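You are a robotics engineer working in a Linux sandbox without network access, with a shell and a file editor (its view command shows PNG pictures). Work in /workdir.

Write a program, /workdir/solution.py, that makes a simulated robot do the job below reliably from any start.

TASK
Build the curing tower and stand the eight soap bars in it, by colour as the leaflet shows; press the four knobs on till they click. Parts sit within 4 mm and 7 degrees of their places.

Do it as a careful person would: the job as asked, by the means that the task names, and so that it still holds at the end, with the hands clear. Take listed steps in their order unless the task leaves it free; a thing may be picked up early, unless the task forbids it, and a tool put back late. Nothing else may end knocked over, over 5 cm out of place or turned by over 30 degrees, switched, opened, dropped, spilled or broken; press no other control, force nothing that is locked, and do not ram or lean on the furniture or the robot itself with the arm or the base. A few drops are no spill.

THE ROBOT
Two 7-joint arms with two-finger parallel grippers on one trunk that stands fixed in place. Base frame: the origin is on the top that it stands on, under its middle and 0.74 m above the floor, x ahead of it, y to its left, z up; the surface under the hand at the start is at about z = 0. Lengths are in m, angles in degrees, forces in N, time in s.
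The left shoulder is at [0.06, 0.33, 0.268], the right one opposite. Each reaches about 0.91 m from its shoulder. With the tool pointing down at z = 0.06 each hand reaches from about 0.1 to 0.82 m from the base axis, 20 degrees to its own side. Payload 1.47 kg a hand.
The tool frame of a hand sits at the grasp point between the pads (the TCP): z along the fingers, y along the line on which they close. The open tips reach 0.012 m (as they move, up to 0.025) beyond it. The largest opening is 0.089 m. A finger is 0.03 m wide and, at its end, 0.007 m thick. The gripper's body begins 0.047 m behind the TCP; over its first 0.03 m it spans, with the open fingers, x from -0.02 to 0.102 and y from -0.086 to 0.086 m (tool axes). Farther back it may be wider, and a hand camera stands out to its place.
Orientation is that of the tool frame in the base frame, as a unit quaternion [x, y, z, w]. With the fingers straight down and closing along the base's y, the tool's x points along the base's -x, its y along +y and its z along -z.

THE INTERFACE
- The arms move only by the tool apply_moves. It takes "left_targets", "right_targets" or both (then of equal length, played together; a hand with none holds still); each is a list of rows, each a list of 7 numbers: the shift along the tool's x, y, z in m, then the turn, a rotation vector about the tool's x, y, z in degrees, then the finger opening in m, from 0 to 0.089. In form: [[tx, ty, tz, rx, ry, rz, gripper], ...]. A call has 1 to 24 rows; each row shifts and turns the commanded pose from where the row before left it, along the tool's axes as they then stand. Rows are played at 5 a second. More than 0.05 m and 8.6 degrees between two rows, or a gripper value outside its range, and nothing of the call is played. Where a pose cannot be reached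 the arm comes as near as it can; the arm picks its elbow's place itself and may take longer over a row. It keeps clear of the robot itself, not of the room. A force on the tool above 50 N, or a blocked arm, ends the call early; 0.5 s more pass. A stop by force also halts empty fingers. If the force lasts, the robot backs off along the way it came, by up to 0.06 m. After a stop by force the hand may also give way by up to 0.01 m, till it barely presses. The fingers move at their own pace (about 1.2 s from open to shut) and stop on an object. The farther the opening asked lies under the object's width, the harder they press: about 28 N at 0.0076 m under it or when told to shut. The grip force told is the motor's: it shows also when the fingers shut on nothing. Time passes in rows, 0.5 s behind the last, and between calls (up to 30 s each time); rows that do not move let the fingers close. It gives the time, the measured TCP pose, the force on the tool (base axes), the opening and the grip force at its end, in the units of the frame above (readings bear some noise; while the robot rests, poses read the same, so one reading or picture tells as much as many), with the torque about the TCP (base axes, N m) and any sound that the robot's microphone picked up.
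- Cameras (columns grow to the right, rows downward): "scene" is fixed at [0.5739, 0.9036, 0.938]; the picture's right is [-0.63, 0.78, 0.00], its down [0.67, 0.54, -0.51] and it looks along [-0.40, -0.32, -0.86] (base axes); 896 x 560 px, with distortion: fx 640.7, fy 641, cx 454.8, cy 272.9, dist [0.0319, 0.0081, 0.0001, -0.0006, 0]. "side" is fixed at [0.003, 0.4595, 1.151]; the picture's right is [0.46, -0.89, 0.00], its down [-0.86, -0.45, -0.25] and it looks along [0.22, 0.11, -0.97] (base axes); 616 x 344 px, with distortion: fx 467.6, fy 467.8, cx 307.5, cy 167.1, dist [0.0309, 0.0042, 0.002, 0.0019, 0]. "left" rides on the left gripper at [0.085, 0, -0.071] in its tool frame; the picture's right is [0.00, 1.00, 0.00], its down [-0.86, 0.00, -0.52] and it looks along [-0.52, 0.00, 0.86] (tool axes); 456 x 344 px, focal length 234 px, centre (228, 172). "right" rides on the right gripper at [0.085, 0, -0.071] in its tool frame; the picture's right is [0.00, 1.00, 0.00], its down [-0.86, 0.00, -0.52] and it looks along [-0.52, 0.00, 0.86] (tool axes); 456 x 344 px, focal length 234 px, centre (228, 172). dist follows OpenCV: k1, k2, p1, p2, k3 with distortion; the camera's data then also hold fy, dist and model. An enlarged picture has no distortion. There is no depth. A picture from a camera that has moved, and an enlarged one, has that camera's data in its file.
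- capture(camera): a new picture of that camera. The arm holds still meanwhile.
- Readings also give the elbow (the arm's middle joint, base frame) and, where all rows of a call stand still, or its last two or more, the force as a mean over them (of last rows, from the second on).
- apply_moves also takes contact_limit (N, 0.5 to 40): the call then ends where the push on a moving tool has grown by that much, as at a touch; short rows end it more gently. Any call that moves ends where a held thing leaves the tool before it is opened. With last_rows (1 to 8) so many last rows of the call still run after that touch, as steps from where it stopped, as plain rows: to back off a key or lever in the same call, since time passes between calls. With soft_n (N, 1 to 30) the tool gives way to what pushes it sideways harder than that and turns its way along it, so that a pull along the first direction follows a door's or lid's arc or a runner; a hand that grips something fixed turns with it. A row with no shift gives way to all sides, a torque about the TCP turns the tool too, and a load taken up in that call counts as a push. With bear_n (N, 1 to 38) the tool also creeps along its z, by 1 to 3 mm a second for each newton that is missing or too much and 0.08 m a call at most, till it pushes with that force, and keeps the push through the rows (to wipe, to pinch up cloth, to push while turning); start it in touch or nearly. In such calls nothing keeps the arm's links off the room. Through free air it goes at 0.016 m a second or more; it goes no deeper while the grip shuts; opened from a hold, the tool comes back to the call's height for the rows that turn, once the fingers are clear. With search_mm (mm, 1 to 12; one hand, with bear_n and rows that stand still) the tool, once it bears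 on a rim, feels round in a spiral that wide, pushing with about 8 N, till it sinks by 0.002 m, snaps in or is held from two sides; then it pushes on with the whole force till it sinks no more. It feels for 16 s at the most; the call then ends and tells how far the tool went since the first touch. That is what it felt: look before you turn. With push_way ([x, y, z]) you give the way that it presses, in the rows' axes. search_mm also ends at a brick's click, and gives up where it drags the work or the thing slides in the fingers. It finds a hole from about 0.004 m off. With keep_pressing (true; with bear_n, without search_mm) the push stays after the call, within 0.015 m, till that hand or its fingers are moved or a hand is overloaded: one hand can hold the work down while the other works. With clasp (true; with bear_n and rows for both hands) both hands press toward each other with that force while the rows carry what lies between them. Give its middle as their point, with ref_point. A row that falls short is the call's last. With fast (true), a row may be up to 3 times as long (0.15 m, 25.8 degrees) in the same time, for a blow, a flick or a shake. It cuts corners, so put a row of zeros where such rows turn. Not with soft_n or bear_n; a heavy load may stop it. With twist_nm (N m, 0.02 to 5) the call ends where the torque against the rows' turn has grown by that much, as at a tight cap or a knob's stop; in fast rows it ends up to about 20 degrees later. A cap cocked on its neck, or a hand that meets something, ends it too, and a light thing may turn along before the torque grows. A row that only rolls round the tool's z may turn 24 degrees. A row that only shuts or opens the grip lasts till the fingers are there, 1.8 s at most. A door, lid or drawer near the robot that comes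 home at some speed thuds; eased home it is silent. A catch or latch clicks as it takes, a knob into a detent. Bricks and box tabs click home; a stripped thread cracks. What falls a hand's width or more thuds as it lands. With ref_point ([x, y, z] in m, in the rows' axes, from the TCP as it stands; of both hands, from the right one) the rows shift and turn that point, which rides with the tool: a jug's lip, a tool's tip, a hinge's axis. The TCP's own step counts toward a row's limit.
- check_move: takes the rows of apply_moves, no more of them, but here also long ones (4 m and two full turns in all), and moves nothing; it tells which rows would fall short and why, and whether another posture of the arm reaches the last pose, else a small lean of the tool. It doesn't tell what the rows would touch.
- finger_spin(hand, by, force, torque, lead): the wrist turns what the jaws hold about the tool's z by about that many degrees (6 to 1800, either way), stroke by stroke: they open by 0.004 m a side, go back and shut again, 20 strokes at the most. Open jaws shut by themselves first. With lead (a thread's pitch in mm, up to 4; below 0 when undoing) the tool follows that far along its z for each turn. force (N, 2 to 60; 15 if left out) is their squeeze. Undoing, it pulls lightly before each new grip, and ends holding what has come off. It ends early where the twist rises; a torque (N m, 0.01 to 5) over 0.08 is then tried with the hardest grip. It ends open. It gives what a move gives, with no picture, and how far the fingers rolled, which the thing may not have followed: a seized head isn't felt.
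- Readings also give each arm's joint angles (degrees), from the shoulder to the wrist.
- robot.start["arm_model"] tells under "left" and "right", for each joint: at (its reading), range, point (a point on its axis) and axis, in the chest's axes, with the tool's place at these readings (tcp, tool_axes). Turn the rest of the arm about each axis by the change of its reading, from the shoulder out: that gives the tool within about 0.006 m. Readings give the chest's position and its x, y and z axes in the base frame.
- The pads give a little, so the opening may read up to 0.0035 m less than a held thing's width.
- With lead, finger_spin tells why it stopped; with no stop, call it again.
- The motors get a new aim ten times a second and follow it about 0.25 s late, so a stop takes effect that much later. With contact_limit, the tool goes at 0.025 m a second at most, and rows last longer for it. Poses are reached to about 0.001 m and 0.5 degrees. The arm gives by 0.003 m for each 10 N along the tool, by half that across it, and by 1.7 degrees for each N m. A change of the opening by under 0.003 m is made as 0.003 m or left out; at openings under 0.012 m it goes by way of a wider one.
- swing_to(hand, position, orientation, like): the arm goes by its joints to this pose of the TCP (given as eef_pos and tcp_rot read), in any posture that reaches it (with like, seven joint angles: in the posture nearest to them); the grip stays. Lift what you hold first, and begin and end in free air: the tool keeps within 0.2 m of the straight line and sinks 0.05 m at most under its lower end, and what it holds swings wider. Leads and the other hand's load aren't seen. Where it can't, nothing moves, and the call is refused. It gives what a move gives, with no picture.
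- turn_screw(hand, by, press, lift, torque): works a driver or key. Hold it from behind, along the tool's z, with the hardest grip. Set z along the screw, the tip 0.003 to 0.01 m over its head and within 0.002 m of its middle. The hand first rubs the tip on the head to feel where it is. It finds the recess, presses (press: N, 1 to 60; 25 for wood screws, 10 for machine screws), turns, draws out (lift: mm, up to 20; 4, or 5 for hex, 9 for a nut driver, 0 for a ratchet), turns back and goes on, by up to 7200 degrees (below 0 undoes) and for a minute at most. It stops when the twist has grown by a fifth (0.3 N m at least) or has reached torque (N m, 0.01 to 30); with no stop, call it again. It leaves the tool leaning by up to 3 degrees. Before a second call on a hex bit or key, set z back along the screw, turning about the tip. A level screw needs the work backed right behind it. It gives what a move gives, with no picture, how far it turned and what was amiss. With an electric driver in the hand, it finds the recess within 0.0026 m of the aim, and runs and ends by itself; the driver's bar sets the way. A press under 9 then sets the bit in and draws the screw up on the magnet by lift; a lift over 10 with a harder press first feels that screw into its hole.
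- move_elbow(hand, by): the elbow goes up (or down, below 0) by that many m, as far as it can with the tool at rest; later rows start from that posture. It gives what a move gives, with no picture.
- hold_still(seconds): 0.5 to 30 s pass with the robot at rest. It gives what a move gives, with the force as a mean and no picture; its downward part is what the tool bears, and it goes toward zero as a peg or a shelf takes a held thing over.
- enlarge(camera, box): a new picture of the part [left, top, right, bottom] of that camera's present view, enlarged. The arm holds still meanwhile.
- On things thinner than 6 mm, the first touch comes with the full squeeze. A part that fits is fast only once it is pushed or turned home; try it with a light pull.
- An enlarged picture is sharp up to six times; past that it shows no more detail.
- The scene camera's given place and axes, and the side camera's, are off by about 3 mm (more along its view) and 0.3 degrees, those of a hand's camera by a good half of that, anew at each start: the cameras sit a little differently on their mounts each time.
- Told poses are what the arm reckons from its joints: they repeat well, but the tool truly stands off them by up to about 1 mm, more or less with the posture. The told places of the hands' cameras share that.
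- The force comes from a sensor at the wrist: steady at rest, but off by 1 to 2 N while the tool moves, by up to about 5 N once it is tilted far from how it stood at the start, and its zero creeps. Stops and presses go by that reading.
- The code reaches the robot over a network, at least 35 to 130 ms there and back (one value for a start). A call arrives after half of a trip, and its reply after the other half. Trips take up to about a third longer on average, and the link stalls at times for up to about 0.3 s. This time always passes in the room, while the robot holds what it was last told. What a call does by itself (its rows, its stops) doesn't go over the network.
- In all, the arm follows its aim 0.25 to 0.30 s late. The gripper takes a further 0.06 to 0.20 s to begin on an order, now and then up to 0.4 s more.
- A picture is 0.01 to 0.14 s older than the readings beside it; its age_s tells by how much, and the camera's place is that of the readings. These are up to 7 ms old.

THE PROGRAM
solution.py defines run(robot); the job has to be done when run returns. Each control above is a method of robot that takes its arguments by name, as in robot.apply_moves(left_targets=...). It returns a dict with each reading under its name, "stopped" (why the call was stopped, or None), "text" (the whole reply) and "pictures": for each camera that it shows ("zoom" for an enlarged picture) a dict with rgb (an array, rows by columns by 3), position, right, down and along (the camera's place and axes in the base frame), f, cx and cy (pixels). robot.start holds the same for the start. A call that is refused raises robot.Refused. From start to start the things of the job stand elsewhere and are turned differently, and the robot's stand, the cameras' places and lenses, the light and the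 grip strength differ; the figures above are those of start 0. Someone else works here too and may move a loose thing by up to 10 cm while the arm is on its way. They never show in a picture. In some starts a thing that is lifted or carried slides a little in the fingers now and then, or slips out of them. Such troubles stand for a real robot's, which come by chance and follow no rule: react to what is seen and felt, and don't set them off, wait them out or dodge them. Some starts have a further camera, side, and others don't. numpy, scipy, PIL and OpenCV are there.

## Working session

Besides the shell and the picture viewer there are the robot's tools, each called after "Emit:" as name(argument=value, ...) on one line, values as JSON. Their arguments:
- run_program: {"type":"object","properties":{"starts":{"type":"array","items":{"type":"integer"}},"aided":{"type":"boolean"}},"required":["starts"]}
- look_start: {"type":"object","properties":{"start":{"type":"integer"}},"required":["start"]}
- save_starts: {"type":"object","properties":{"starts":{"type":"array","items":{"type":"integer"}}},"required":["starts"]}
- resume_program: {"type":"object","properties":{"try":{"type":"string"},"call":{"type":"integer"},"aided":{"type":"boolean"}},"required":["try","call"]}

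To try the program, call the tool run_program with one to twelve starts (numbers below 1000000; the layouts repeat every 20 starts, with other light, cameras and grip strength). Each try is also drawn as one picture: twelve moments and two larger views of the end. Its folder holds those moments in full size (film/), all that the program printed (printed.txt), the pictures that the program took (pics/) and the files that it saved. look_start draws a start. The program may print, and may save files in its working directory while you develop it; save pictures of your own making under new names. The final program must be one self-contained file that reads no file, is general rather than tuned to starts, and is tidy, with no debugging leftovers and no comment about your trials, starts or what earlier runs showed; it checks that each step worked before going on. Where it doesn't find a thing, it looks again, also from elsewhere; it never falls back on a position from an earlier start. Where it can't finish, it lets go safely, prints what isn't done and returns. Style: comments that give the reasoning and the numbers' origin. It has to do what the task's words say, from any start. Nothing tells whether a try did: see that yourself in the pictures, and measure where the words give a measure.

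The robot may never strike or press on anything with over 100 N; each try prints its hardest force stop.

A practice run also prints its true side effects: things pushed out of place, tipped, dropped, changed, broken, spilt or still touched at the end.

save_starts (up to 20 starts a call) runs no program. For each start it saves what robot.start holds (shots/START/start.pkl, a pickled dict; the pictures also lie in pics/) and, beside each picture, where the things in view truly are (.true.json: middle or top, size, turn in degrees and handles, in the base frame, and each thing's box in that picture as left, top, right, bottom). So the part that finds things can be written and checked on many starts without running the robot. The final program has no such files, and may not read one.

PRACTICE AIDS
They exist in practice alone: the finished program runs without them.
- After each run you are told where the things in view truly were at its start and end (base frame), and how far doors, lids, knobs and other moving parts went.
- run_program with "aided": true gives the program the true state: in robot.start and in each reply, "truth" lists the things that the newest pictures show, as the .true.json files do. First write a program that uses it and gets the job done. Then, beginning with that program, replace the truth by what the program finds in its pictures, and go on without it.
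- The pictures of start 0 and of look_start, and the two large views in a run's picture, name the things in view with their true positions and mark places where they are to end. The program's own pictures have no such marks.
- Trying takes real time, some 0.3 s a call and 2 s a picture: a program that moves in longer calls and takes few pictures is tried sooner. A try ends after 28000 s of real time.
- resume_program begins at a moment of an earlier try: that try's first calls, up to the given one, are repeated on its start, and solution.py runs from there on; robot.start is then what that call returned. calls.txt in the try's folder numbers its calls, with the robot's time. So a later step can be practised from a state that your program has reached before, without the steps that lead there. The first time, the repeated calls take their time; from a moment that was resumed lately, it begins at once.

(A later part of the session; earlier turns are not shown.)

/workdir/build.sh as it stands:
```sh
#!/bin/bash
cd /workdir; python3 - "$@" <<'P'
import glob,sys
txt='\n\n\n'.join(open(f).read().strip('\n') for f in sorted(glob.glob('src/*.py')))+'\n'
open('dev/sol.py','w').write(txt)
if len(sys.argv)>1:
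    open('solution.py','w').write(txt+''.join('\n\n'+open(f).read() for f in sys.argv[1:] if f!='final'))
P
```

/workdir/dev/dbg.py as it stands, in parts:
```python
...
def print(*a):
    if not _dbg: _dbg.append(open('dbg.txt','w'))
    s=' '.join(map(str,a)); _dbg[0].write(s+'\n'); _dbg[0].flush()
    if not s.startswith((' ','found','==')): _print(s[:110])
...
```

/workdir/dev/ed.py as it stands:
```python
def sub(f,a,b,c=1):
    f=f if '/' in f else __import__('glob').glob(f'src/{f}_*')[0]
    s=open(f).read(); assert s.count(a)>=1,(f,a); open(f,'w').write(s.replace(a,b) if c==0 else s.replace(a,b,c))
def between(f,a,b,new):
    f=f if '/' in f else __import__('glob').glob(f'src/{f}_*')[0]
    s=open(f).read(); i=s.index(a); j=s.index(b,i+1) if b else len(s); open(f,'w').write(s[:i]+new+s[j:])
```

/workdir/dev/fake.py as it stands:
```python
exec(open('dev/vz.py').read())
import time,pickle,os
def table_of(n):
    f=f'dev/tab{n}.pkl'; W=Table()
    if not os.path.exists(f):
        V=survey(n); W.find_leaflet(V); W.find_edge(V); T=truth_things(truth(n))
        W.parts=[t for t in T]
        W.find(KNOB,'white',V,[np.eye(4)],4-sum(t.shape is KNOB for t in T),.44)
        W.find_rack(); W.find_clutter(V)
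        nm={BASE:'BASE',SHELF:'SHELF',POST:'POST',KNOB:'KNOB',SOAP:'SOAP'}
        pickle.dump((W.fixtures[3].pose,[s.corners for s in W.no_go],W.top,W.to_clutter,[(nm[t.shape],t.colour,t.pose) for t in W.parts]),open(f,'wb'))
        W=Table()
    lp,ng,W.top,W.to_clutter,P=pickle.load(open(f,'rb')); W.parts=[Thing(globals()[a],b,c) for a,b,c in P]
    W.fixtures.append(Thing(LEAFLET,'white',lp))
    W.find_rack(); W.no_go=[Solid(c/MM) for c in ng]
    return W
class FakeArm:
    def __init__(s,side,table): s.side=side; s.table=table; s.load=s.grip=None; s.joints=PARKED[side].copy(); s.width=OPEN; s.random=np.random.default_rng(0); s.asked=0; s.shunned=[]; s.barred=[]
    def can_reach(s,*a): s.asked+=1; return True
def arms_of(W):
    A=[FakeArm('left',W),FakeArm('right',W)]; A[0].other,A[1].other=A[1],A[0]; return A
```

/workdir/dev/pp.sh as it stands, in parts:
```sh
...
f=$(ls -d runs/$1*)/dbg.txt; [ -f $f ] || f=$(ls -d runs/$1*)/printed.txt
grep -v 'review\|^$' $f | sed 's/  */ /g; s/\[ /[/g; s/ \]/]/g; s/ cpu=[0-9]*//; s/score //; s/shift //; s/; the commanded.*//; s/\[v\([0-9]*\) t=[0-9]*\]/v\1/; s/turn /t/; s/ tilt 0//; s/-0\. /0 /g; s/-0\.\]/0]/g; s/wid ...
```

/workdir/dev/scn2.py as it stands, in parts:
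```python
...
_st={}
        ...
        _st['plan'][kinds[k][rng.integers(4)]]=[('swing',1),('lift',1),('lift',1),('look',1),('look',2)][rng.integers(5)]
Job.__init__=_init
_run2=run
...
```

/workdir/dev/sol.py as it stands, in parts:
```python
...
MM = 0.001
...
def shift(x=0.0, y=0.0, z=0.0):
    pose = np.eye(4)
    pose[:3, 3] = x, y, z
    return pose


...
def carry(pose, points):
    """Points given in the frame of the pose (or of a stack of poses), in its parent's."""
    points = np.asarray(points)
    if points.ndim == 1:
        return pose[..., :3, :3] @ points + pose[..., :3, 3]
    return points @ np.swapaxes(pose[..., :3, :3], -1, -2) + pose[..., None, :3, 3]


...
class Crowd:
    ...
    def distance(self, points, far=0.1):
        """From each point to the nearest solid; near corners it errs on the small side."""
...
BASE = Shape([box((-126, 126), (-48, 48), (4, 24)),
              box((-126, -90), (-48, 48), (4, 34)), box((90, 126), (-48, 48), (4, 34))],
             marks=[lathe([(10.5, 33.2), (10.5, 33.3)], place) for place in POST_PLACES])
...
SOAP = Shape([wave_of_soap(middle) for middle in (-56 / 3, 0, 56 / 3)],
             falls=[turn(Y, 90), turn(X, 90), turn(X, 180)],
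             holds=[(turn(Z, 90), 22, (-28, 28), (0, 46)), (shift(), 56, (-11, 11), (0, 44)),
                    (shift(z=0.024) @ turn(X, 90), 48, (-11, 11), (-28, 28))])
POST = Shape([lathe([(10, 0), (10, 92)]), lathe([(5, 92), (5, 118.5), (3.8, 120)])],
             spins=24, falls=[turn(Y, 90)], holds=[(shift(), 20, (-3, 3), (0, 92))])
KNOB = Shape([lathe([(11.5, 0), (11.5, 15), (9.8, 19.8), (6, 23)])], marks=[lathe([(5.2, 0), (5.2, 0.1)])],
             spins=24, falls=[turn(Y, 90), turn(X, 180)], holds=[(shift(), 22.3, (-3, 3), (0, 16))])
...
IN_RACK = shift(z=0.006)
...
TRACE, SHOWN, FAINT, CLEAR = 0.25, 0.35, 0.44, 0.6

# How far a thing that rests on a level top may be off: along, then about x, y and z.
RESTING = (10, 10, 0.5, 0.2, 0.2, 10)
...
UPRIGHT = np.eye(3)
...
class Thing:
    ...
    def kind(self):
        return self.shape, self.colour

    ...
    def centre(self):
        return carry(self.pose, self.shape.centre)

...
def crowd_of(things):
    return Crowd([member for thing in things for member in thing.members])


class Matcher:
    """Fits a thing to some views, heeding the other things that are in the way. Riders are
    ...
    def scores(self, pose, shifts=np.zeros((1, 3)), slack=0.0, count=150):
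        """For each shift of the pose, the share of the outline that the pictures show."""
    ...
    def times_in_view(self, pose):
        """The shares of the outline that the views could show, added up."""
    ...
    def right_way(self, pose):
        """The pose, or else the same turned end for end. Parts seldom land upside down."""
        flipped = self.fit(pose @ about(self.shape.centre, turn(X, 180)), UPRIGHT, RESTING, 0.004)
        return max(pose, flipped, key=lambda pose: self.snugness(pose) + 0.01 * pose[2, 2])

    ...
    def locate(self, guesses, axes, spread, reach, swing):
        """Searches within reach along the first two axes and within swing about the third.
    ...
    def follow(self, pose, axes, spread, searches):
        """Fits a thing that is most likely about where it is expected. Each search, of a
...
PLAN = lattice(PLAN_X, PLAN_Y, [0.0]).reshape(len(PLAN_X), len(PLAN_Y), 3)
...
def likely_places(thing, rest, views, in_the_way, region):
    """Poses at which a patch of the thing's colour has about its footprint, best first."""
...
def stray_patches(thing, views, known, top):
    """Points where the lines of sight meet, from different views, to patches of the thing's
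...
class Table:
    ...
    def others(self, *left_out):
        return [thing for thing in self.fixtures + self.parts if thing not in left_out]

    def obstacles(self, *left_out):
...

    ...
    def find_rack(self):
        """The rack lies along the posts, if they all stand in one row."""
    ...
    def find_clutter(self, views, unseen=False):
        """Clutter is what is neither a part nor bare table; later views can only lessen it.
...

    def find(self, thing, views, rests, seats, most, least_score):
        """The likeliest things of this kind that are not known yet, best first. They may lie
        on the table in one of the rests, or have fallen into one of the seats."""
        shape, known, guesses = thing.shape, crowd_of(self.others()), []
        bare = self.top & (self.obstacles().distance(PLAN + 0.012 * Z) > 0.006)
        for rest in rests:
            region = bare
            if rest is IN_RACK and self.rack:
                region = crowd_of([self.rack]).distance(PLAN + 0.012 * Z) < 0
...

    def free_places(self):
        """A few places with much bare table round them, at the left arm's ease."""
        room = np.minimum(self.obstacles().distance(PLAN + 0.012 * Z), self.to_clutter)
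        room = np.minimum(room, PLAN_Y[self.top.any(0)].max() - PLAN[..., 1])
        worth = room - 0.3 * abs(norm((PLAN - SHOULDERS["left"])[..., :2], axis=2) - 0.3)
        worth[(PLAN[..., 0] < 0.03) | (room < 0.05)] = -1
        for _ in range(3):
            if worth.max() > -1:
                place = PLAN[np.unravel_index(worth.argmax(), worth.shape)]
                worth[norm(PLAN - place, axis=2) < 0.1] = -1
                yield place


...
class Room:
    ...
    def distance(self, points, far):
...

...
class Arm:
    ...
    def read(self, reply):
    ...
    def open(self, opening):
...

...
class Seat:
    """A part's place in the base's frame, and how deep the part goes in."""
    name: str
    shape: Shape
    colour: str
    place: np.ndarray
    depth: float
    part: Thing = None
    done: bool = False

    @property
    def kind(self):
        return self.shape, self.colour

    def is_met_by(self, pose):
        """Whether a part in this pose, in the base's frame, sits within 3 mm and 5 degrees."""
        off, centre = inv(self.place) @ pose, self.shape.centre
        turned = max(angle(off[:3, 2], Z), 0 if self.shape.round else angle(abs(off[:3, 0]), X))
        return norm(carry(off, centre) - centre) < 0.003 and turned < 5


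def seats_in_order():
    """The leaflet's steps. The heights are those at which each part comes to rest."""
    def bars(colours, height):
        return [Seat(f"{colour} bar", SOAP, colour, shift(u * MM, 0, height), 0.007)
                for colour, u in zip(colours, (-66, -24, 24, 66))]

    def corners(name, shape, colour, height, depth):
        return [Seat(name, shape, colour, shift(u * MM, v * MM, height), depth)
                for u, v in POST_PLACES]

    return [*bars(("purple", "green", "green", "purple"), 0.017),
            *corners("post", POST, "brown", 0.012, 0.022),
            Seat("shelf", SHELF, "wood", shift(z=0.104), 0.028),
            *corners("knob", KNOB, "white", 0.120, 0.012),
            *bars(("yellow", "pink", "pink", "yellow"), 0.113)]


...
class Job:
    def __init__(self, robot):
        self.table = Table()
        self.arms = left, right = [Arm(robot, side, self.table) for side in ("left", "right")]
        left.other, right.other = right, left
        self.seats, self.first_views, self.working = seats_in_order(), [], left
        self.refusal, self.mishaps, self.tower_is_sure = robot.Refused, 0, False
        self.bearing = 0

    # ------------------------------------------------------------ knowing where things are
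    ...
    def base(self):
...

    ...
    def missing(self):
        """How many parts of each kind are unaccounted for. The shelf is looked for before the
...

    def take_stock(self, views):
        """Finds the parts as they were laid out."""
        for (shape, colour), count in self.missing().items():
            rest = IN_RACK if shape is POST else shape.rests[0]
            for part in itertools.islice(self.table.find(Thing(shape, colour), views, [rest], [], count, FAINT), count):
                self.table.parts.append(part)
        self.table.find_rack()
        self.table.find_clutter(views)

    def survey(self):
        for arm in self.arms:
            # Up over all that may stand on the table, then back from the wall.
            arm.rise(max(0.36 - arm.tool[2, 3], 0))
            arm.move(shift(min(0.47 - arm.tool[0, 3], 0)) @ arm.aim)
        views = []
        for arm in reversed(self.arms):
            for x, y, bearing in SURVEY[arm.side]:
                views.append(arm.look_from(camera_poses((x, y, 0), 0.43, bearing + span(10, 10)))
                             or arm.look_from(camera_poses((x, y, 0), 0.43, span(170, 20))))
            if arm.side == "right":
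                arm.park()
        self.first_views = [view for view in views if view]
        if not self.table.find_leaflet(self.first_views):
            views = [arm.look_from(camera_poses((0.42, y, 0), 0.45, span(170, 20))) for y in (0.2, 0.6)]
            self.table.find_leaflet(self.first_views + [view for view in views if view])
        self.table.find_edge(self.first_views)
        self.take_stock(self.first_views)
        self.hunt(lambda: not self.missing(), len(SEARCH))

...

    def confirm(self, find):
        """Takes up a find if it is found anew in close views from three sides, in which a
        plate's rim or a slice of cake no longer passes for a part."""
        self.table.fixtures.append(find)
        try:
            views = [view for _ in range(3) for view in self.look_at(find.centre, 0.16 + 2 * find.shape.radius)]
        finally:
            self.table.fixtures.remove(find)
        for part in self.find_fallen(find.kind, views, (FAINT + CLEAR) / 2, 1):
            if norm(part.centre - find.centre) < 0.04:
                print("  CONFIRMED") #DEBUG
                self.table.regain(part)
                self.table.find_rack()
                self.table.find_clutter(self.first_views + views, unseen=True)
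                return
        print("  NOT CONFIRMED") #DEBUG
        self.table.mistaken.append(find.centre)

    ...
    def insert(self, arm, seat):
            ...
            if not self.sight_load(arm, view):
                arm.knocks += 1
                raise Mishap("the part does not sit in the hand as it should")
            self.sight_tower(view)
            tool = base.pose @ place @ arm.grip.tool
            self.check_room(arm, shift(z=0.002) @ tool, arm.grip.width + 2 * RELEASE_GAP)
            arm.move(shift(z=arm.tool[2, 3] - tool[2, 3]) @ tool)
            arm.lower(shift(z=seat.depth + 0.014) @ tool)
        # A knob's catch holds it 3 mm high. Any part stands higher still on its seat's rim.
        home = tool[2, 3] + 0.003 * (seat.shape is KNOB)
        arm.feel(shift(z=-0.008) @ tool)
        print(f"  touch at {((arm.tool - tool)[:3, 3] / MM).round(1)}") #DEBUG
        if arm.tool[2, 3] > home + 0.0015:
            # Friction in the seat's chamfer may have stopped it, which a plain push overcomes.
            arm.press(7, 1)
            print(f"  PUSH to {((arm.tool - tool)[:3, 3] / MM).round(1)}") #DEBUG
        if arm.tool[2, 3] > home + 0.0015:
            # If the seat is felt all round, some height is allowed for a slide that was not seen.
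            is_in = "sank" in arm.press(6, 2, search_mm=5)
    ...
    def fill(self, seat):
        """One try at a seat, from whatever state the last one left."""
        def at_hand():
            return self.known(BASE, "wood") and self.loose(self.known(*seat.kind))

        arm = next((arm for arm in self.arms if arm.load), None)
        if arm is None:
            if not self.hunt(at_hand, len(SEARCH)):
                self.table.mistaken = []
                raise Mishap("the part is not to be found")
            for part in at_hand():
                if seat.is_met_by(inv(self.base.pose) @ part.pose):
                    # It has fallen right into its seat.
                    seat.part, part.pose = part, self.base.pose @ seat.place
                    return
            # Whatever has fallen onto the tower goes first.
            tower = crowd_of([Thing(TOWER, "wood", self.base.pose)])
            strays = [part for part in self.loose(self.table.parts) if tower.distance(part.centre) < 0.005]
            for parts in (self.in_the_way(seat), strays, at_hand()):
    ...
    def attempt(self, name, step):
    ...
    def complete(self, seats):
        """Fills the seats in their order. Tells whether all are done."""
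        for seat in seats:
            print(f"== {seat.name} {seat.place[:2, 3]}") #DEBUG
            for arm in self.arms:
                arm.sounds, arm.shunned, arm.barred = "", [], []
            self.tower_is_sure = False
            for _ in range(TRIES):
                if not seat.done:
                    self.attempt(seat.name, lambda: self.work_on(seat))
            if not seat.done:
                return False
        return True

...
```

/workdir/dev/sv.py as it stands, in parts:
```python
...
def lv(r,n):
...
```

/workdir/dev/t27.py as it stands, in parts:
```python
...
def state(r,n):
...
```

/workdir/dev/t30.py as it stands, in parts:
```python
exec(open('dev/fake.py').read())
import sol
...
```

```bash
cd /workdir; export OMP_NUM_THREADS=1; for s in 68 65 70; do echo "## $s"; grep -A150 "DROP knob" runs/030_start$s/dbg.txt | grep -v "review\|load score\|tower score" | cut -c1-120 | head -42 | tr '\n' ';' | sed 's/  */ /g; s/ cpu=[0-9]*//g; s/ t=[0-9]*//g' | cut -c1-1300; echo; done
```

```text
## 68
DROP knob lift at [0.306 0.158 0.057];knob: the part slipped out of the fingers; [v69]; [v70];found white [0.306 0.158 0.012] up 1.0 score 0.29 0.89 seen 2.0; [v71]; [v72]; [v73]; NOT CONFIRMED;found white [0.306 0.158 0.011] up 1.0 score 0.27 0.89 seen 2.0; [v74]; [v75]; [v76]; NOT CONFIRMED; [v77];found white [ 0.246 -0.186 0.011] up -0.0 score 0.08 0.96 seen 1.0; [v78]; [v79]; [v80];found white [ 0.395 -0.112 0.011] up 0.0 score -0.08 0.85 seen 1.0; NOT CONFIRMED;found white [ 0.244 -0.194 0.012] up 1.0 score 0.07 0.82 seen 1.0; [v81]; [v82]; [v83]; NOT CONFIRMED; [v84];found white [ 0.204 -0.29 0.012] up -0.0 score 0.07 0.68 seen 1.0;found white [ 0.252 -0.264 0.011] up 1.0 score 0.05 0.67 seen 1.0;found white [ 0.233 -0.257 0.011] up -1.0 score 0.05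 0.67 seen 1.0;found white [ 0.28 -0.219 0.011] up 0.0 score 0.03 0.66 seen 1.0;found white [ 0.297 -0.225 0.011] up 0.0 score 0.02 0.72 seen 0.7; [v85];found white [ 0.34 -0.251 0.011] up 1.0 score 0.04 0.65 seen 1.0;found white [ 0.352 -0.294 0.012] up -0.0 score 0.04 0.70 seen 0.6;found white [ 0.352 -0.297 0.012] up 1.0 score 0.04 0.75 seen 0.6;found white [ 0.352 -0.296 0.012] up 1.0 score 0.04 0.76 seen 0.7;found white [ 0.327 -0.241 0.011] up 0.0 score 0.04 0.76 seen 0.9;found white [ 0.365 -0.195 0.011] up 0.0 score -0.03 

## 65
DROP knob lift at [0.13 0.216 0.089];knob: the part slipped out of the fingers; [v59]; [v60]; [v61]; [v62]; [v63]; [v64]; [v65]; [v66]; [v67]; [v68];found white [0.524 0.02 0.012] up 0.0 score 0.05 0.64 seen 0.4;found white [0.505 0.407 0.012] up 0.0 score 0.04 0.68 seen 0.5;found white [0.504 0.412 0.011] up 1.0 score -0.00 0.47 seen 0.6; [v69];found white [0.524 0.02 0.012] up 0.0 score 0.05 0.64 seen 0.4;found white [0.504 0.412 0.011] up 1.0 score -0.00 0.47 seen 0.6; [v70];found white [0.504 0.412 0.011] up 1.0 score 0.04 0.47 seen 0.6;found white [0.504 0.412 0.011] up 1.0 score 0.04 0.47 seen 0.6; [v71];found white [0.187 0.154 0.087] up 0.9 score 0.07 0.89 seen 0.6; [v72];found white [0.189 0.203 0.033] up -0.2 score 0.14 0.99 seen 1.2; [v73]; [v74];found white [0.16 0.191 0.08 ] up -0.6 score 0.05 0.82 seen 1.0; [v75]; [v76]; [v77];found white [ 0.11 -0.297 0.012] up 1.0 score 0.02 0.30 seen 0.3; [v78]; [v79]; [v80]; [v81]; [v82]; [v83]; [v84]; [v85]; [v86]; [v87];

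## 70
DROP knob look at [0.255 0.191 0.156];knob: the part slipped out of the fingers; [v67]; [v68];found white [0.485 0.299 0.011] up 1.0 score 0.04 0.70 seen 0.5;found white [0.476 0.369 0.012] up 1.0 score 0.03 0.64 seen 0.5; [v69];found white [ 0.277 -0.214 0.011] up 0.0 score 0.06 0.97 seen 0.7; [v70]; [v71]; [v72]; NOT CONFIRMED;found white [ 0.278 -0.222 0.012] up 1.0 score 0.05 0.93 seen 0.6; [v73]; [v74]; [v75]; NOT CONFIRMED; [v76]; [v77]; [v78];found white [ 0.244 -0.215 0.012] up 1.0 score 0.06 0.89 seen 0.7;found white [ 0.244 -0.214 0.012] up 1.0 score 0.06 0.89 seen 0.7;found white [ 0.345 -0.207 0.011] up -0.0 score 0.05 0.92 seen 1.0;found white [ 0.247 -0.208 0.012] up -0.0 score 0.05 0.94 seen 0.7;found white [ 0.342 -0.216 0.012] up 1.0 score 0.05 0.69 seen 1.0;found white [ 0.346 -0.199 0.011] up 1.0 score 0.04 0.57 seen 1.0; take left at [0.411 0.012 0.012] width 0.0223 tool [ 0. 0. 27.] tilt 0; [v79]; [v80]; [v81]; heard snap apply_moves; touch at [ 0.7 -0.3 26.9]; PUSH to [ 0.6 -0.5 26.1]; SEARCH False to [ 3.5 3.8 25. ];knob: the part did not go in; [v82]; [v83]; touch at [ 0.8 -0.1 25.9]; PUSH to [ 1.2 -0.9 25.1]; SEARCH False to [ 3.3 -5.1 24.3];knob: the part did not go in; [v84];
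```

```bash
cd /workdir; export OMP_NUM_THREADS=1; python3 dev/sv.py 030_start68 /tmp/a.png 3 1 71 72 73; python3 dev/sv.py 030_start65 /tmp/b.png 3 1 59 60 61;  python3 dev/sv.py 030_start70 /tmp/c.png 3 1 67 68 69; python3 -c "
import cv2,numpy as np
cv2.imwrite('dev/o.png',np.vstack([cv2.imread(f'/tmp/{x}.png') for x in 'abc']))"
```

```text
(no output)
```

View /workdir/dev/o.png

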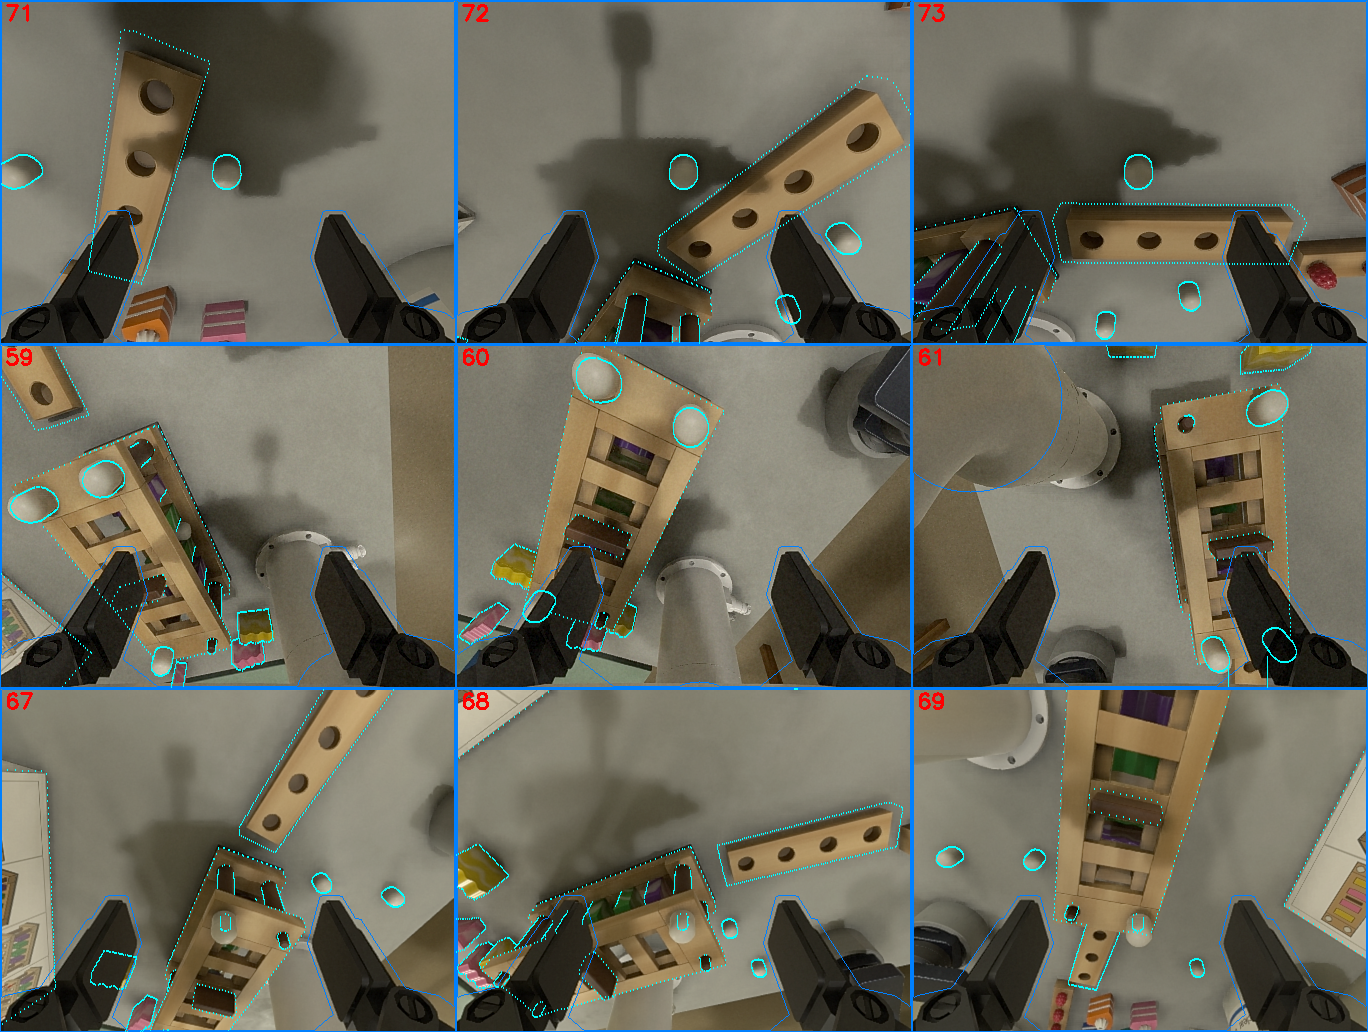

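```bash
cd /workdir; export OMP_NUM_THREADS=1; cat > /tmp/e.py <<'E'
exec(open('dev/ed.py').read())
between('e','    def find(self, thing','    def free_places','''    def guesses(self, thing, views, rests, most):
        """Poses on the table or in the rack at which there is a patch of the thing's colour."""
        known = crowd_of(self.others())
        bare = self.top & (self.obstacles().distance(PLAN + 0.012 * Z) > 0.006)
        # A knob in shade makes a fainter patch than many a light spot on the table.
        spare = 36 // len(rests) if thing.shape is KNOB else 4
        for rest in rests:
            region = bare
            if rest is IN_RACK and self.rack:
                region = crowd_of([self.rack]).distance(PLAN + 0.012 * Z) < 0
            yield from likely_places(thing, rest, views, known, region)[:most + spare]

    def new_among(self, thing, poses):
        """Things in those of the poses where none of that colour is known. A place that has
        misled twice is passed over."""
        for pose in poses:
            new = Thing(*thing.kind, pose)
            alike = crowd_of(part for part in self.parts if part.colour == thing.colour)
            if (alike.distance(new.centre) > 0.006
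                    and sum(norm(new.centre - place) < 0.02 for place in self.mistaken) < 2):
                yield new

    def find_standing(self, thing, views, count):
        """Takes up the likeliest things of this kind that stand as they were laid out."""
        matcher = Matcher(thing, views, self.others())
        rest = IN_RACK if thing.shape is POST else thing.shape.rests[0]
        found = [matcher.locate([pose], UPRIGHT, RESTING, 0.012, 10)
                 for pose in self.guesses(thing, views, [rest], count)]
        poses = [pose for pose, score in sorted(found, key=lambda entry: -entry[1])
                 if score > (CLEAR if thing.shape is KNOB else FAINT)]
        for part in itertools.islice(self.new_among(thing, poses), count):
            print(f"found {part.colour} {part.centre.round(3)} score {matcher.scores(part.pose)[0]:.2f} {matcher.snugness(part.pose):.2f}") #DEBUG
            self.parts.append(part)

    def find_fallen(self, thing, views, seats, least_score, hint=None):
        """Things of this kind, best first, that lie on the table in any way, on top of
        something, or in one of the seats. With a hint, only its place is looked at."""
        shape, matcher = thing.shape, Matcher(thing, views, self.others())
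        rests = [IN_RACK] * (shape is POST) + shape.rests
        guesses = list(self.guesses(thing, views, rests, 2))
        centres = list(itertools.islice(stray_patches(thing, views, self.others(), self.top), 3))
        if hint:
            guesses = [pose for pose in guesses + [shift(*hint.centre[:2]) @ rest for rest in rests]
                       if norm(carry(pose, shape.centre) - hint.centre) < 0.03]
            centres = [hint.centre]
        # A knob's patch is too small to tell which way it lies.
        resting = [matcher.locate([pose], UPRIGHT, RESTING, 0.012, 180 if shape is KNOB else 10) for pose in guesses]
        resting += [matcher.follow(pose, UPRIGHT, (1, 1, 2, 1, 1, 1), []) for pose in seats]
        poses = [matcher.right_way(pose) for pose, score in resting if score > least_score]
        # To rest level is likelier than to lean on something.
        found = [(matcher.snugness(pose) + 0.03, pose) for pose in poses]
        found += [(matcher.snugness(pose), pose) for pose, score in map(matcher.tumble, centres) if score > least_score]
        for snugness, pose in sorted(found, key=lambda entry: -entry[0])[:4]: #DEBUG
            print(f"  cand {thing.colour} {carry(pose, shape.centre).round(3)} up {pose[2, 2]:.1f} snug {snugness:.2f} score {matcher.scores(pose)[0]:.2f} seen {matcher.times_in_view(pose):.1f}") #DEBUG
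        return self.new_among(thing, [pose for snugness, pose in sorted(found, key=lambda entry: -entry[0])
                                      if snugness > SNUG or shape is not KNOB])

''')
sub('d','''# How far a thing that rests''','''# A knob's outline is this snug at least; the rim of a plate that passes for one is not.
SNUG = 0.1

# How far a thing that rests''')
E
python3 /tmp/e.py; ./build.sh; cat > dev/t32.py <<'E'
exec(open('dev/t27.py').read())
def go(r,ns,kind=(KNOB,'white'),hint=None,ls=FAINT):
    v,W,a=state(r,ns[-1]); V=[lv(r,n) for n in ns]; base=[t for t in W.parts if t.shape is BASE][0]
    if hint is not None:
        h=min([t for t in W.parts if t.shape is kind[0]],key=lambda t:norm(t.centre[:2]-hint)); W.parts.remove(h); hint=h
    seats=[base.pose@s.place for s in seats_in_order() if s.shape is kind[0]]
    seats=[p for p in seats if all(norm(carry(p,kind[0].centre)-t.centre)>.01 for t in W.parts if t.shape is kind[0])]
    t=time.time(); print('#',r,ns); print([(p.centre.round(3).tolist()) for p in W.find_fallen(Thing(*kind),V,seats,ls,hint)][:3],round(time.time()-t))
if sys.argv[1]=='a':
    go('030_start68',(71,72,73),hint=(.306,.158)); go('030_start68',(74,75,76),hint=(.306,.158)); go('030_start68',(78,79,80),hint=(.246,-.186)); go('030_start68',(81,82,83),hint=(.244,-.194))
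    go('030_start70',(70,71,72),hint=(.277,-.214)); go('030_start70',(73,74,75),hint=(.277,-.22))
else:
    go('030_start70',(67,68)); go('030_start70',(67,68,69)); go('029_start64',(60,61)); go('029_start62',(84,85),(SOAP,'pink')); go('029_start61',(74,75,76))
E
python3 dev/t32.py a > /tmp/a.txt 2>&1 & python3 dev/t32.py b; wait; cat /tmp/a.txt
```

```text
# 030_start70 (67, 68)
  cand white [0.26 0.19 0.13] up 1.0 snug 0.33 score 0.91 seen 2.0
  cand white [0.26 0.19 0.13] up 1.0 snug 0.31 score 0.91 seen 2.0
  cand white [0.48 0.3  0.01] up 1.0 snug 0.04 score 0.70 seen 0.5
  cand white [0.48 0.37 0.01] up 1.0 snug 0.03 score 0.64 seen 0.5
[[0.256, 0.19, 0.133], [0.257, 0.19, 0.134]] 15
# 030_start70 (67, 68, 69)
  cand white [0.26 0.19 0.13] up 1.0 snug 0.31 score 0.92 seen 3.0
  cand white [0.26 0.19 0.13] up 1.0 snug 0.28 score 0.92 seen 3.0
  cand white [0.48 0.36 0.01] up 0.0 snug 0.07 score 0.58 seen 0.4
  cand white [0.49 0.3  0.01] up 0.0 snug 0.06 score 0.45 seen 0.3
[[0.257, 0.19, 0.134], [0.257, 0.19, 0.134]] 17
# 029_start64 (60, 61)
  cand white [0.22 0.5  0.13] up 1.0 snug 0.23 score 0.73 seen 2.0
  cand white [0.22 0.5  0.13] up 1.0 snug 0.20 score 0.72 seen 2.0
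  cand white [0.24 0.46 0.12] up 0.3 snug 0.11 score 0.89 seen 0.8
  cand white [0.24 0.42 0.11] up 0.6 snug 0.04 score 0.47 seen 0.3
[[0.217, 0.5, 0.134], [0.217, 0.5, 0.134], [0.239, 0.457, 0.117]] 16
# 029_start62 (84, 85)
  cand pink [0.2  0.39 0.14] up 1.0 snug 0.13 score 0.78 seen 1.2
  cand pink [0.2  0.39 0.14] up -0.9 snug 0.00 score 0.62 seen 1.8
[[0.198, 0.389, 0.137], [0.2, 0.39, 0.142]] 9
# 029_start61 (74, 75, 76)
  cand white [ 0.38 -0.2   0.01] up 0.0 snug 0.05 score 0.66 seen 1.0
  cand white [ 0.39 -0.22  0.01] up 1.0 snug 0.04 score 0.68 seen 1.0
  cand white [ 0.39 -0.22  0.01] up 1.0 snug 0.04 score 0.68 seen 1.0
  cand white [ 0.33 -0.18  0.01] up -0.0 snug 0.04 score 0.47 seen 1.0
[] 21
# 030_start68 (71, 72, 73)
  cand white [0.31 0.16 0.01] up 1.0 snug 0.25 score 0.82 seen 3.0
  cand white [0.31 0.16 0.01] up 0.6 snug 0.07 score 0.67 seen 3.0
  cand white [0.31 0.16 0.01] up -0.0 snug 0.05 score 0.64 seen 3.0
[[0.307, 0.157, 0.012]] 5
# 030_start68 (74, 75, 76)
  cand white [0.31 0.16 0.01] up 1.0 snug 0.22 score 0.75 seen 3.0
  cand white [0.31 0.16 0.01] up 1.0 snug 0.21 score 0.74 seen 3.0
  cand white [0.31 0.16 0.01] up 0.7 snug 0.06 score 0.61 seen 3.0
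  cand white [0.31 0.16 0.01] up 0.0 snug 0.04 score 0.55 seen 3.0
[[0.306, 0.157, 0.012], [0.306, 0.157, 0.012]] 5
# 030_start68 (78, 79, 80)
[] 6
# 030_start68 (81, 82, 83)
[] 7
# 030_start70 (70, 71, 72)
[] 5
# 030_start70 (73, 74, 75)
[] 5
```

```bash
cd /workdir; export OMP_NUM_THREADS=1; cat > /tmp/e.py <<'E'
exec(open('dev/ed.py').read())
between('i','    def take_stock','    def survey','')
sub('i','''        self.take_stock(self.first_views)
''','''        for kind, count in self.missing().items():
            self.table.find_standing(Thing(*kind), self.first_views, count)
        self.table.find_rack()
        self.table.find_clutter(self.first_views)
''')
between('i','    def find_fallen','    def confirm','''    def find_fallen(self, kind, views, least_score, least_views, hint=None):
        """Parts of this kind, however they lie, that the views show well and often enough."""
        thing = Thing(*kind)
        seats = [base.pose @ seat.place for base in self.known(BASE, "wood") for seat in self.seats
                 if seat.shape is thing.shape and not seat.part]
        matcher = Matcher(thing, views, self.table.others())
        return (part for part in self.table.find_fallen(thing, views, seats, least_score, hint)
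                if matcher.times_in_view(part.pose) > least_views)

''')
sub('i','(FAINT + CLEAR) / 2, 1):','(FAINT + CLEAR) / 2, 1, find):')
sub('i','''    depth: float
''','''    depth: float
    catch: float = 0.0  # how far the part stands above its place until it is pressed
''')
sub('i','''        return norm(carry(off, centre) - centre) < 0.003 and turned < 5
''','''        gap = carry(off, centre) - centre
        return norm(gap - np.clip(gap[2], 0, self.catch) * Z) < 0.003 and turned < 5
''')
sub('i','''    def corners(name, shape, colour, height, depth):
        return [Seat(name, shape, colour, shift(u * MM, v * MM, height), depth)''','''    def corners(name, shape, colour, height, *depths):
        return [Seat(name, shape, colour, shift(u * MM, v * MM, height), *depths)''')
sub('i','"white", 0.120, 0.012)','"white", 0.120, 0.012, 0.003)')
sub('i','''        # A knob's catch holds it 3 mm high. Any part stands higher still on its seat's rim.
        home = tool[2, 3] + 0.003 * (seat.shape is KNOB)
''','''        # A part that stops any higher than this stands on its seat's rim.
        home = tool[2, 3] + seat.catch
''')
sub('i','''                self.table.mistaken = []
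''','''                self.table.mistaken = []
                self.vain_hunts += 1
''')
sub('i','''                if not seat.done:
                    self.attempt(seat.name''','''                if not seat.done and self.vain_hunts < 3:
                    self.attempt(seat.name''')
sub('i','        self.bearing = 0\n','        self.bearing = self.vain_hunts = 0\n')
sub('dev/fake.py',"W.find(KNOB,'white',V,[np.eye(4)],4-sum(t.shape is KNOB for t in T),.44)","W.find_standing(Thing(KNOB,'white'),V,4-sum(t.shape is KNOB for t in T))")
f='dev/scn2.py'
between(f,"    kinds=[","Job.__init__=_init","""    S=self.seats; _st['plan']={}
    for s in [S[rng.integers(4)],S[4+rng.integers(4)],S[13+rng.integers(4)]]+[S[9+k] for k in rng.permutation(4)[:2]]:
        _st['plan'][s]=[('swing',1),('lift',1),('lift',1),('lift',1),('look',1),('look',2)][rng.integers(6)]
""")
E
python3 /tmp/e.py;  ./build.sh dev/dbg.py dev/scn2.py; python3 -c "import solution"
```

```text
(no output)
```

Emit:
run_program(starts=[71,72,73,74], aided=true)

```text
start 71: the program ran to its end; ended at 1358 s after 732 calls; force stops 0; side effects: none; picture: runs/031_start71/film.png
truly, at the start (base frame, m): tower base middle [0.199, 0.412, 0.017], turned 100.0 degrees; slatted shelf middle [0.391, 0.366, 0.019], turned -80.0 degrees; tower post middle [0.242, 0.23, 0.066], turned -89.0 degrees; tower post middle [0.242, 0.178, 0.066], turned -89.0 degrees; tower post middle [0.243, 0.126, 0.066], turned -89.0 degrees; tower post middle [0.243, 0.074, 0.066], turned -89.0 degrees; purple soap bar middle [0.238, 0.578, 0.024], turned -90.0 degrees; green soap bar middle [0.382, 0.622, 0.024], turned -90.0 degrees; green soap bar middle [0.159, 0.729, 0.024], turned -43.0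 degrees; purple soap bar middle [0.292, 0.658, 0.024], turned -89.0 degrees; yellow soap bar middle [0.197, 0.625, 0.024], turned -76.0 degrees; pink soap bar middle [0.338, 0.721, 0.024], turned -36.0 degrees; pink soap bar middle [0.058, 0.627, 0.024], turned 163.0 degrees; yellow soap bar middle [0.352, 0.55, 0.024], turned -34.0 degrees; post knob middle [0.315, 0.196, 0.012], turned -34.0 degrees; post knob middle [0.163, 0.221, 0.012], turned 63.0 degrees
truly, at the end (base frame, m): tower base middle [0.199, 0.412, 0.017], turned 100.0 degrees; slatted shelf middle [0.199, 0.412, 0.123], turned -80.0 degrees; tower post middle [0.248, 0.31, 0.072], turned -59.0 degrees; tower post middle [0.187, 0.3, 0.072], turned -31.0 degrees; tower post middle [0.15, 0.513, 0.072], turned 37.0 degrees; tower post middle [0.211, 0.524, 0.072], turned -79.0 degrees; purple soap bar middle [0.21, 0.347, 0.041], turned -80.0 degrees; green soap bar middle [0.204, 0.389, 0.041], turned -80.0 degrees; green soap bar middle [0.195, 0.435, 0.041], turned 100.0 degrees; purple soap bar middle [0.187, 0.477, 0.041], turned -80.0 degrees; yellow soap bar middle [0.187, 0.477, 0.137], turned -80.0 degrees; pink soap bar middle [0.195, 0.436, 0.137], turned -80.0 degrees; pink soap bar middle [0.203, 0.389, 0.137], turned 100.0 degrees; yellow soap bar middle [0.211, 0.347, 0.137], turned -80.0 degrees; post knob middle [0.248, 0.31, 0.132], turned -6.0 degrees; post knob middle [0.211, 0.524, 0.132], turned 132.0 degrees
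DROP green bar lift at [0.159 0.729 0.069]
green bar: the part slipped out of the fingers
DROP post lift at [0.244 0.126 0.128]
post: the part slipped out of the fingers
post: the part did not go in
DROP knob look at [0.187 0.3   0.157]
knob: the part slipped out of the fingers
DROP knob look at [0.211 0.524 0.157]
knob: the part slipped out of the fingers
DROP pink bar swing at [0.205 0.456 0.201]
pink bar: the part slipped out of the fingers
pink bar: the part slipped out of the fingers
The tower is complete.
time 1358 looks 125 cpu 393

start 72: the program ran to its end; ended at 1273 s after 729 calls; force stops 0; side effects: none; picture: runs/031_start72/film.png
truly, at the start (base frame, m): tower base middle [0.206, 0.305, 0.017], turned -85.0 degrees; slatted shelf middle [0.358, 0.296, 0.019], turned -80.0 degrees; tower post middle [0.257, 0.096, 0.066], turned -90.0 degrees; tower post middle [0.256, 0.044, 0.066], turned -90.0 degrees; tower post middle [0.256, -0.008, 0.066], turned -90.0 degrees; tower post middle [0.256, -0.06, 0.066], turned -90.0 degrees; purple soap bar middle [0.087, 0.431, 0.024], turned -71.0 degrees; green soap bar middle [0.399, 0.538, 0.024], turned -141.0 degrees; green soap bar middle [0.119, 0.521, 0.024], turned -72.0 degrees; purple soap bar middle [0.292, 0.538, 0.024], turned 146.0 degrees; yellow soap bar middle [0.221, 0.52, 0.024], turned -108.0 degrees; pink soap bar middle [0.323, 0.614, 0.024], turned 0.0 degrees; pink soap bar middle [0.188, 0.579, 0.024], turned -90.0 degrees; yellow soap bar middle [0.372, 0.458, 0.024], turned 95.0 degrees; post knob middle [0.2, 0.04, 0.012], turned 158.0 degrees; post knob middle [0.102, 0.223, 0.012], turned -101.0 degrees
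truly, at the end (base frame, m): tower base middle [0.206, 0.305, 0.017], turned -85.0 degrees; slatted shelf middle [0.206, 0.305, 0.123], turned -85.0 degrees; tower post middle [0.247, 0.2, 0.072], turned -75.0 degrees; tower post middle [0.185, 0.195, 0.072], turned -66.0 degrees; tower post middle [0.227, 0.416, 0.072], turned -26.0 degrees; tower post middle [0.165, 0.41, 0.072], turned 133.0 degrees; purple soap bar middle [0.199, 0.371, 0.041], turned -85.0 degrees; green soap bar middle [0.204, 0.329, 0.041], turned -85.0 degrees; green soap bar middle [0.209, 0.282, 0.041], turned -85.0 degrees; purple soap bar middle [0.212, 0.24, 0.041], turned 95.0 degrees; yellow soap bar middle [0.2, 0.371, 0.137], turned -85.0 degrees; pink soap bar middle [0.203, 0.329, 0.137], turned -85.0 degrees; pink soap bar middle [0.209, 0.28, 0.137], turned 96.0 degrees; yellow soap bar middle [0.213, 0.239, 0.137], turned 95.0 degrees; post knob middle [0.247, 0.2, 0.132], turned 165.0 degrees; post knob middle [0.165, 0.41, 0.132], turned 54.0 degrees
DROP green bar look at [0.203 0.329 0.062]
green bar: the part did not go in
purple bar: the part did not go in
DROP post lift at [0.256 0.096 0.162]
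post: the part slipped out of the fingers
knob: the fingers shut to 0 mm
DROP knob lift at [0.164 0.083 0.138]
knob: the part slipped out of the fingers
DROP knob lift at [0.099 0.046 0.1  ]
knob: the part slipped out of the fingers
DROP pink bar look at [0.203 0.328 0.198]
pink bar: the part slipped out of the fingers
The tower is complete.
time 1273 looks 123 cpu 319

start 73: the program ran to its end; ended at 2641 s after 952 calls; force stops 0; side effects: tw post3 is still touched; picture: runs/031_start73/film.png
truly, at the start (base frame, m): tower base middle [0.215, 0.3, 0.017], turned -90.0 degrees; slatted shelf middle [0.367, 0.306, 0.019], turned -95.0 degrees; tower post middle [0.237, 0.121, 0.066], turned -113.0 degrees; tower post middle [0.217, 0.073, 0.066], turned -113.0 degrees; tower post middle [0.197, 0.025, 0.066], turned -113.0 degrees; tower post middle [0.176, -0.023, 0.066], turned -113.0 degrees; purple soap bar middle [0.04, 0.481, 0.024], turned 4.0 degrees; green soap bar middle [0.255, 0.556, 0.024], turned 179.0 degrees; green soap bar middle [0.111, 0.535, 0.024], turned -101.0 degrees; purple soap bar middle [0.395, 0.598, 0.024], turned 96.0 degrees; yellow soap bar middle [0.188, 0.492, 0.024], turned -85.0 degrees; pink soap bar middle [0.339, 0.523, 0.024], turned -89.0 degrees; pink soap bar middle [0.12, 0.588, 0.024], turned -96.0 degrees; yellow soap bar middle [0.263, 0.473, 0.024], turned -96.0 degrees; post knob middle [0.026, 0.176, 0.012], turned 1.0 degrees; post knob middle [0.346, 0.068, 0.012], turned 163.0 degrees
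truly, at the end (base frame, m): tower base middle [0.215, 0.3, 0.017], turned -90.0 degrees; slatted shelf middle [0.367, 0.306, 0.019], turned -95.0 degrees; tower post middle [0.246, 0.192, 0.072], turned -100.0 degrees; tower post middle [0.184, 0.192, 0.072], turned -68.0 degrees; tower post middle [0.246, 0.408, 0.072], turned -21.0 degrees; tower post middle [0.185, 0.408, 0.138], turned 28.0 degrees; purple soap bar middle [0.215, 0.234, 0.041], turned -90.0 degrees; green soap bar middle [0.215, 0.324, 0.041], turned 89.0 degrees; green soap bar middle [0.216, 0.276, 0.041], turned -90.0 degrees; purple soap bar middle [0.215, 0.366, 0.041], turned -90.0 degrees; yellow soap bar middle [0.188, 0.492, 0.024], turned -85.0 degrees; pink soap bar middle [0.339, 0.523, 0.024], turned -89.0 degrees; pink soap bar middle [0.12, 0.588, 0.024], turned -96.0 degrees; yellow soap bar middle [0.263, 0.473, 0.024], turned -96.0 degrees; post knob middle [0.026, 0.176, 0.012], turned 1.0 degrees; post knob middle [0.346, 0.068, 0.012], turned 163.0 degrees
DROP purple bar lift at [0.394 0.598 0.087]
purple bar: the part slipped out of the fingers
DROP post swing at [0.289 0.208 0.239]
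post: the part slipped out of the fingers
post: there is no free way
post: the part is not to be found
post: the part is not to be found
post: the part did not go in
GAVE UP

start 74: the program crashed; ended at 979 s after 545 calls; force stops 0; side effects: none; picture: runs/031_start74/film.png
truly, at the start (base frame, m): tower base middle [0.215, 0.5, 0.017], turned -90.0 degrees; slatted shelf middle [0.356, 0.508, 0.019], turned -84.0 degrees; tower post middle [0.246, 0.321, 0.066], turned -90.0 degrees; tower post middle [0.246, 0.269, 0.066], turned -90.0 degrees; tower post middle [0.246, 0.217, 0.066], turned -90.0 degrees; tower post middle [0.246, 0.165, 0.066], turned -90.0 degrees; purple soap bar middle [0.063, 0.57, 0.024], turned 87.0 degrees; green soap bar middle [0.404, 0.689, 0.024], turned 91.0 degrees; green soap bar middle [0.13, 0.794, 0.024], turned -6.0 degrees; purple soap bar middle [0.358, 0.785, 0.024], turned -79.0 degrees; yellow soap bar middle [0.108, 0.685, 0.024], turned -58.0 degrees; pink soap bar middle [0.281, 0.751, 0.024], turned -122.0 degrees; pink soap bar middle [0.066, 0.757, 0.024], turned -72.0 degrees; yellow soap bar middle [0.202, 0.696, 0.024], turned -80.0 degrees; post knob middle [0.307, 0.282, 0.012], turned -15.0 degrees; post knob middle [0.446, 0.317, 0.012], turned -169.0 degrees
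truly, at the end (base frame, m): tower base middle [0.215, 0.5, 0.017], turned -90.0 degrees; slatted shelf middle [0.215, 0.5, 0.123], turned -90.0 degrees; tower post middle [0.184, 0.392, 0.072], turned -59.0 degrees; tower post middle [0.246, 0.392, 0.072], turned -28.0 degrees; tower post middle [0.246, 0.609, 0.072], turned 11.0 degrees; tower post middle [0.184, 0.608, 0.072], turned 4.0 degrees; purple soap bar middle [0.215, 0.434, 0.041], turned 90.0 degrees; green soap bar middle [0.214, 0.476, 0.041], turned 90.0 degrees; green soap bar middle [0.215, 0.524, 0.041], turned -90.0 degrees; purple soap bar middle [0.215, 0.566, 0.041], turned -90.0 degrees; yellow soap bar middle [0.108, 0.685, 0.024], turned -58.0 degrees; pink soap bar middle [0.281, 0.751, 0.024], turned -122.0 degrees; pink soap bar middle [0.066, 0.757, 0.024], turned -72.0 degrees; yellow soap bar middle [0.202, 0.696, 0.024], turned -80.0 degrees; post knob middle [0.246, 0.392, 0.132], turned 116.0 degrees; post knob middle [0.247, 0.609, 0.132], turned -82.0 degrees
t slipped out of the fingers")
<run_path>.Mishap: the part slipped out of the fingers

During handling of the above exception, another exception occurred:

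Traceback (most recent call last):
  File "solution.py", line 2087, in run
    try: _run2(robot)
         ~~~~~^^^^^^^
  File "solution.py", line 2041, in run
    _run(_R(robot)); print(f'time {Arm.time:.0f} looks {_n[0]} cpu {_tm.process_time():.0f}')
    ~~~~^^^^^^^^^^^
  File "solution.py", line 2005, in run
    job.build()
    ~~~~~~~~~^^
  File "solution.py", line 1976, in build
    if not self.complete(step):
           ~~~~~~~~~~~~~^^^^^^
  File "solution.py", line 1963, in complete
    self.attempt(seat.name, lambda: self.work_on(seat))
    ~~~~~~~~~~~~^^^^^^^^^^^^^^^^^^^^^^^^^^^^^^^^^^^^^^^
  File "solution.py", line 1952, in attempt
    self.recover()
    ~~~~~~~~~~~~^^
  File "solution.py", line 1943, in recover
    self.hunt(lambda: not self.missing(), 3)
    ~~~~~~~~~^^^^^^^^^^^^^^^^^^^^^^^^^^^^^^^
  File "solution.py", line 1580, in hunt
    self.confirm(find)
    ~~~~~~~~~~~~^^^^^^
  File "solution.py", line 1551, in confirm
    for part in self.find_fallen(find.kind, views, (FAINT + CLEAR) / 2, 1, find):
                ~~~~~~~~~~~~~~~~^^^^^^^^^^^^^^^^^^^^^^^^^^^^^^^^^^^^^^^^^^^^^^^^
  File "solution.py", line 1540, in find_fallen
    return (part for part in self.table.find_fallen(thing, views, seats, least_score, hint)
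                             ~~~~~~~~~~~~~~~~~~~~~~^^^^^^^^^^^^^^^^^^^^^^^^^^^^^^^^^^^^^^^^
  File "solution.py", line 826, in find_fallen
    found += [(matcher.snugness(pose), pose) for pose, score in map(matcher.tumble, centres) if score > least_score]
                                                                ~~~^^^^^^^^^^^^^^^^^^^^^^^^^
  File "solution.py", line 573, in tumble
    pose = self.fit(max(poses, key=self.snugness), UPRIGHT, ANYHOW, 0.004)
                    ~~~^^^^^^^^^^^^^^^^^^^^^^^^^^
  File "solution.py", line 508, in snugness
    return sum((sure * np.exp(-gap ** 2) - 0.3).sum()
           ~~~~~~~~~~~~~~~~~~~~~~~~~~~~~~~~~~~~~~~~~~
ZeroDivisionError: division by zero
```

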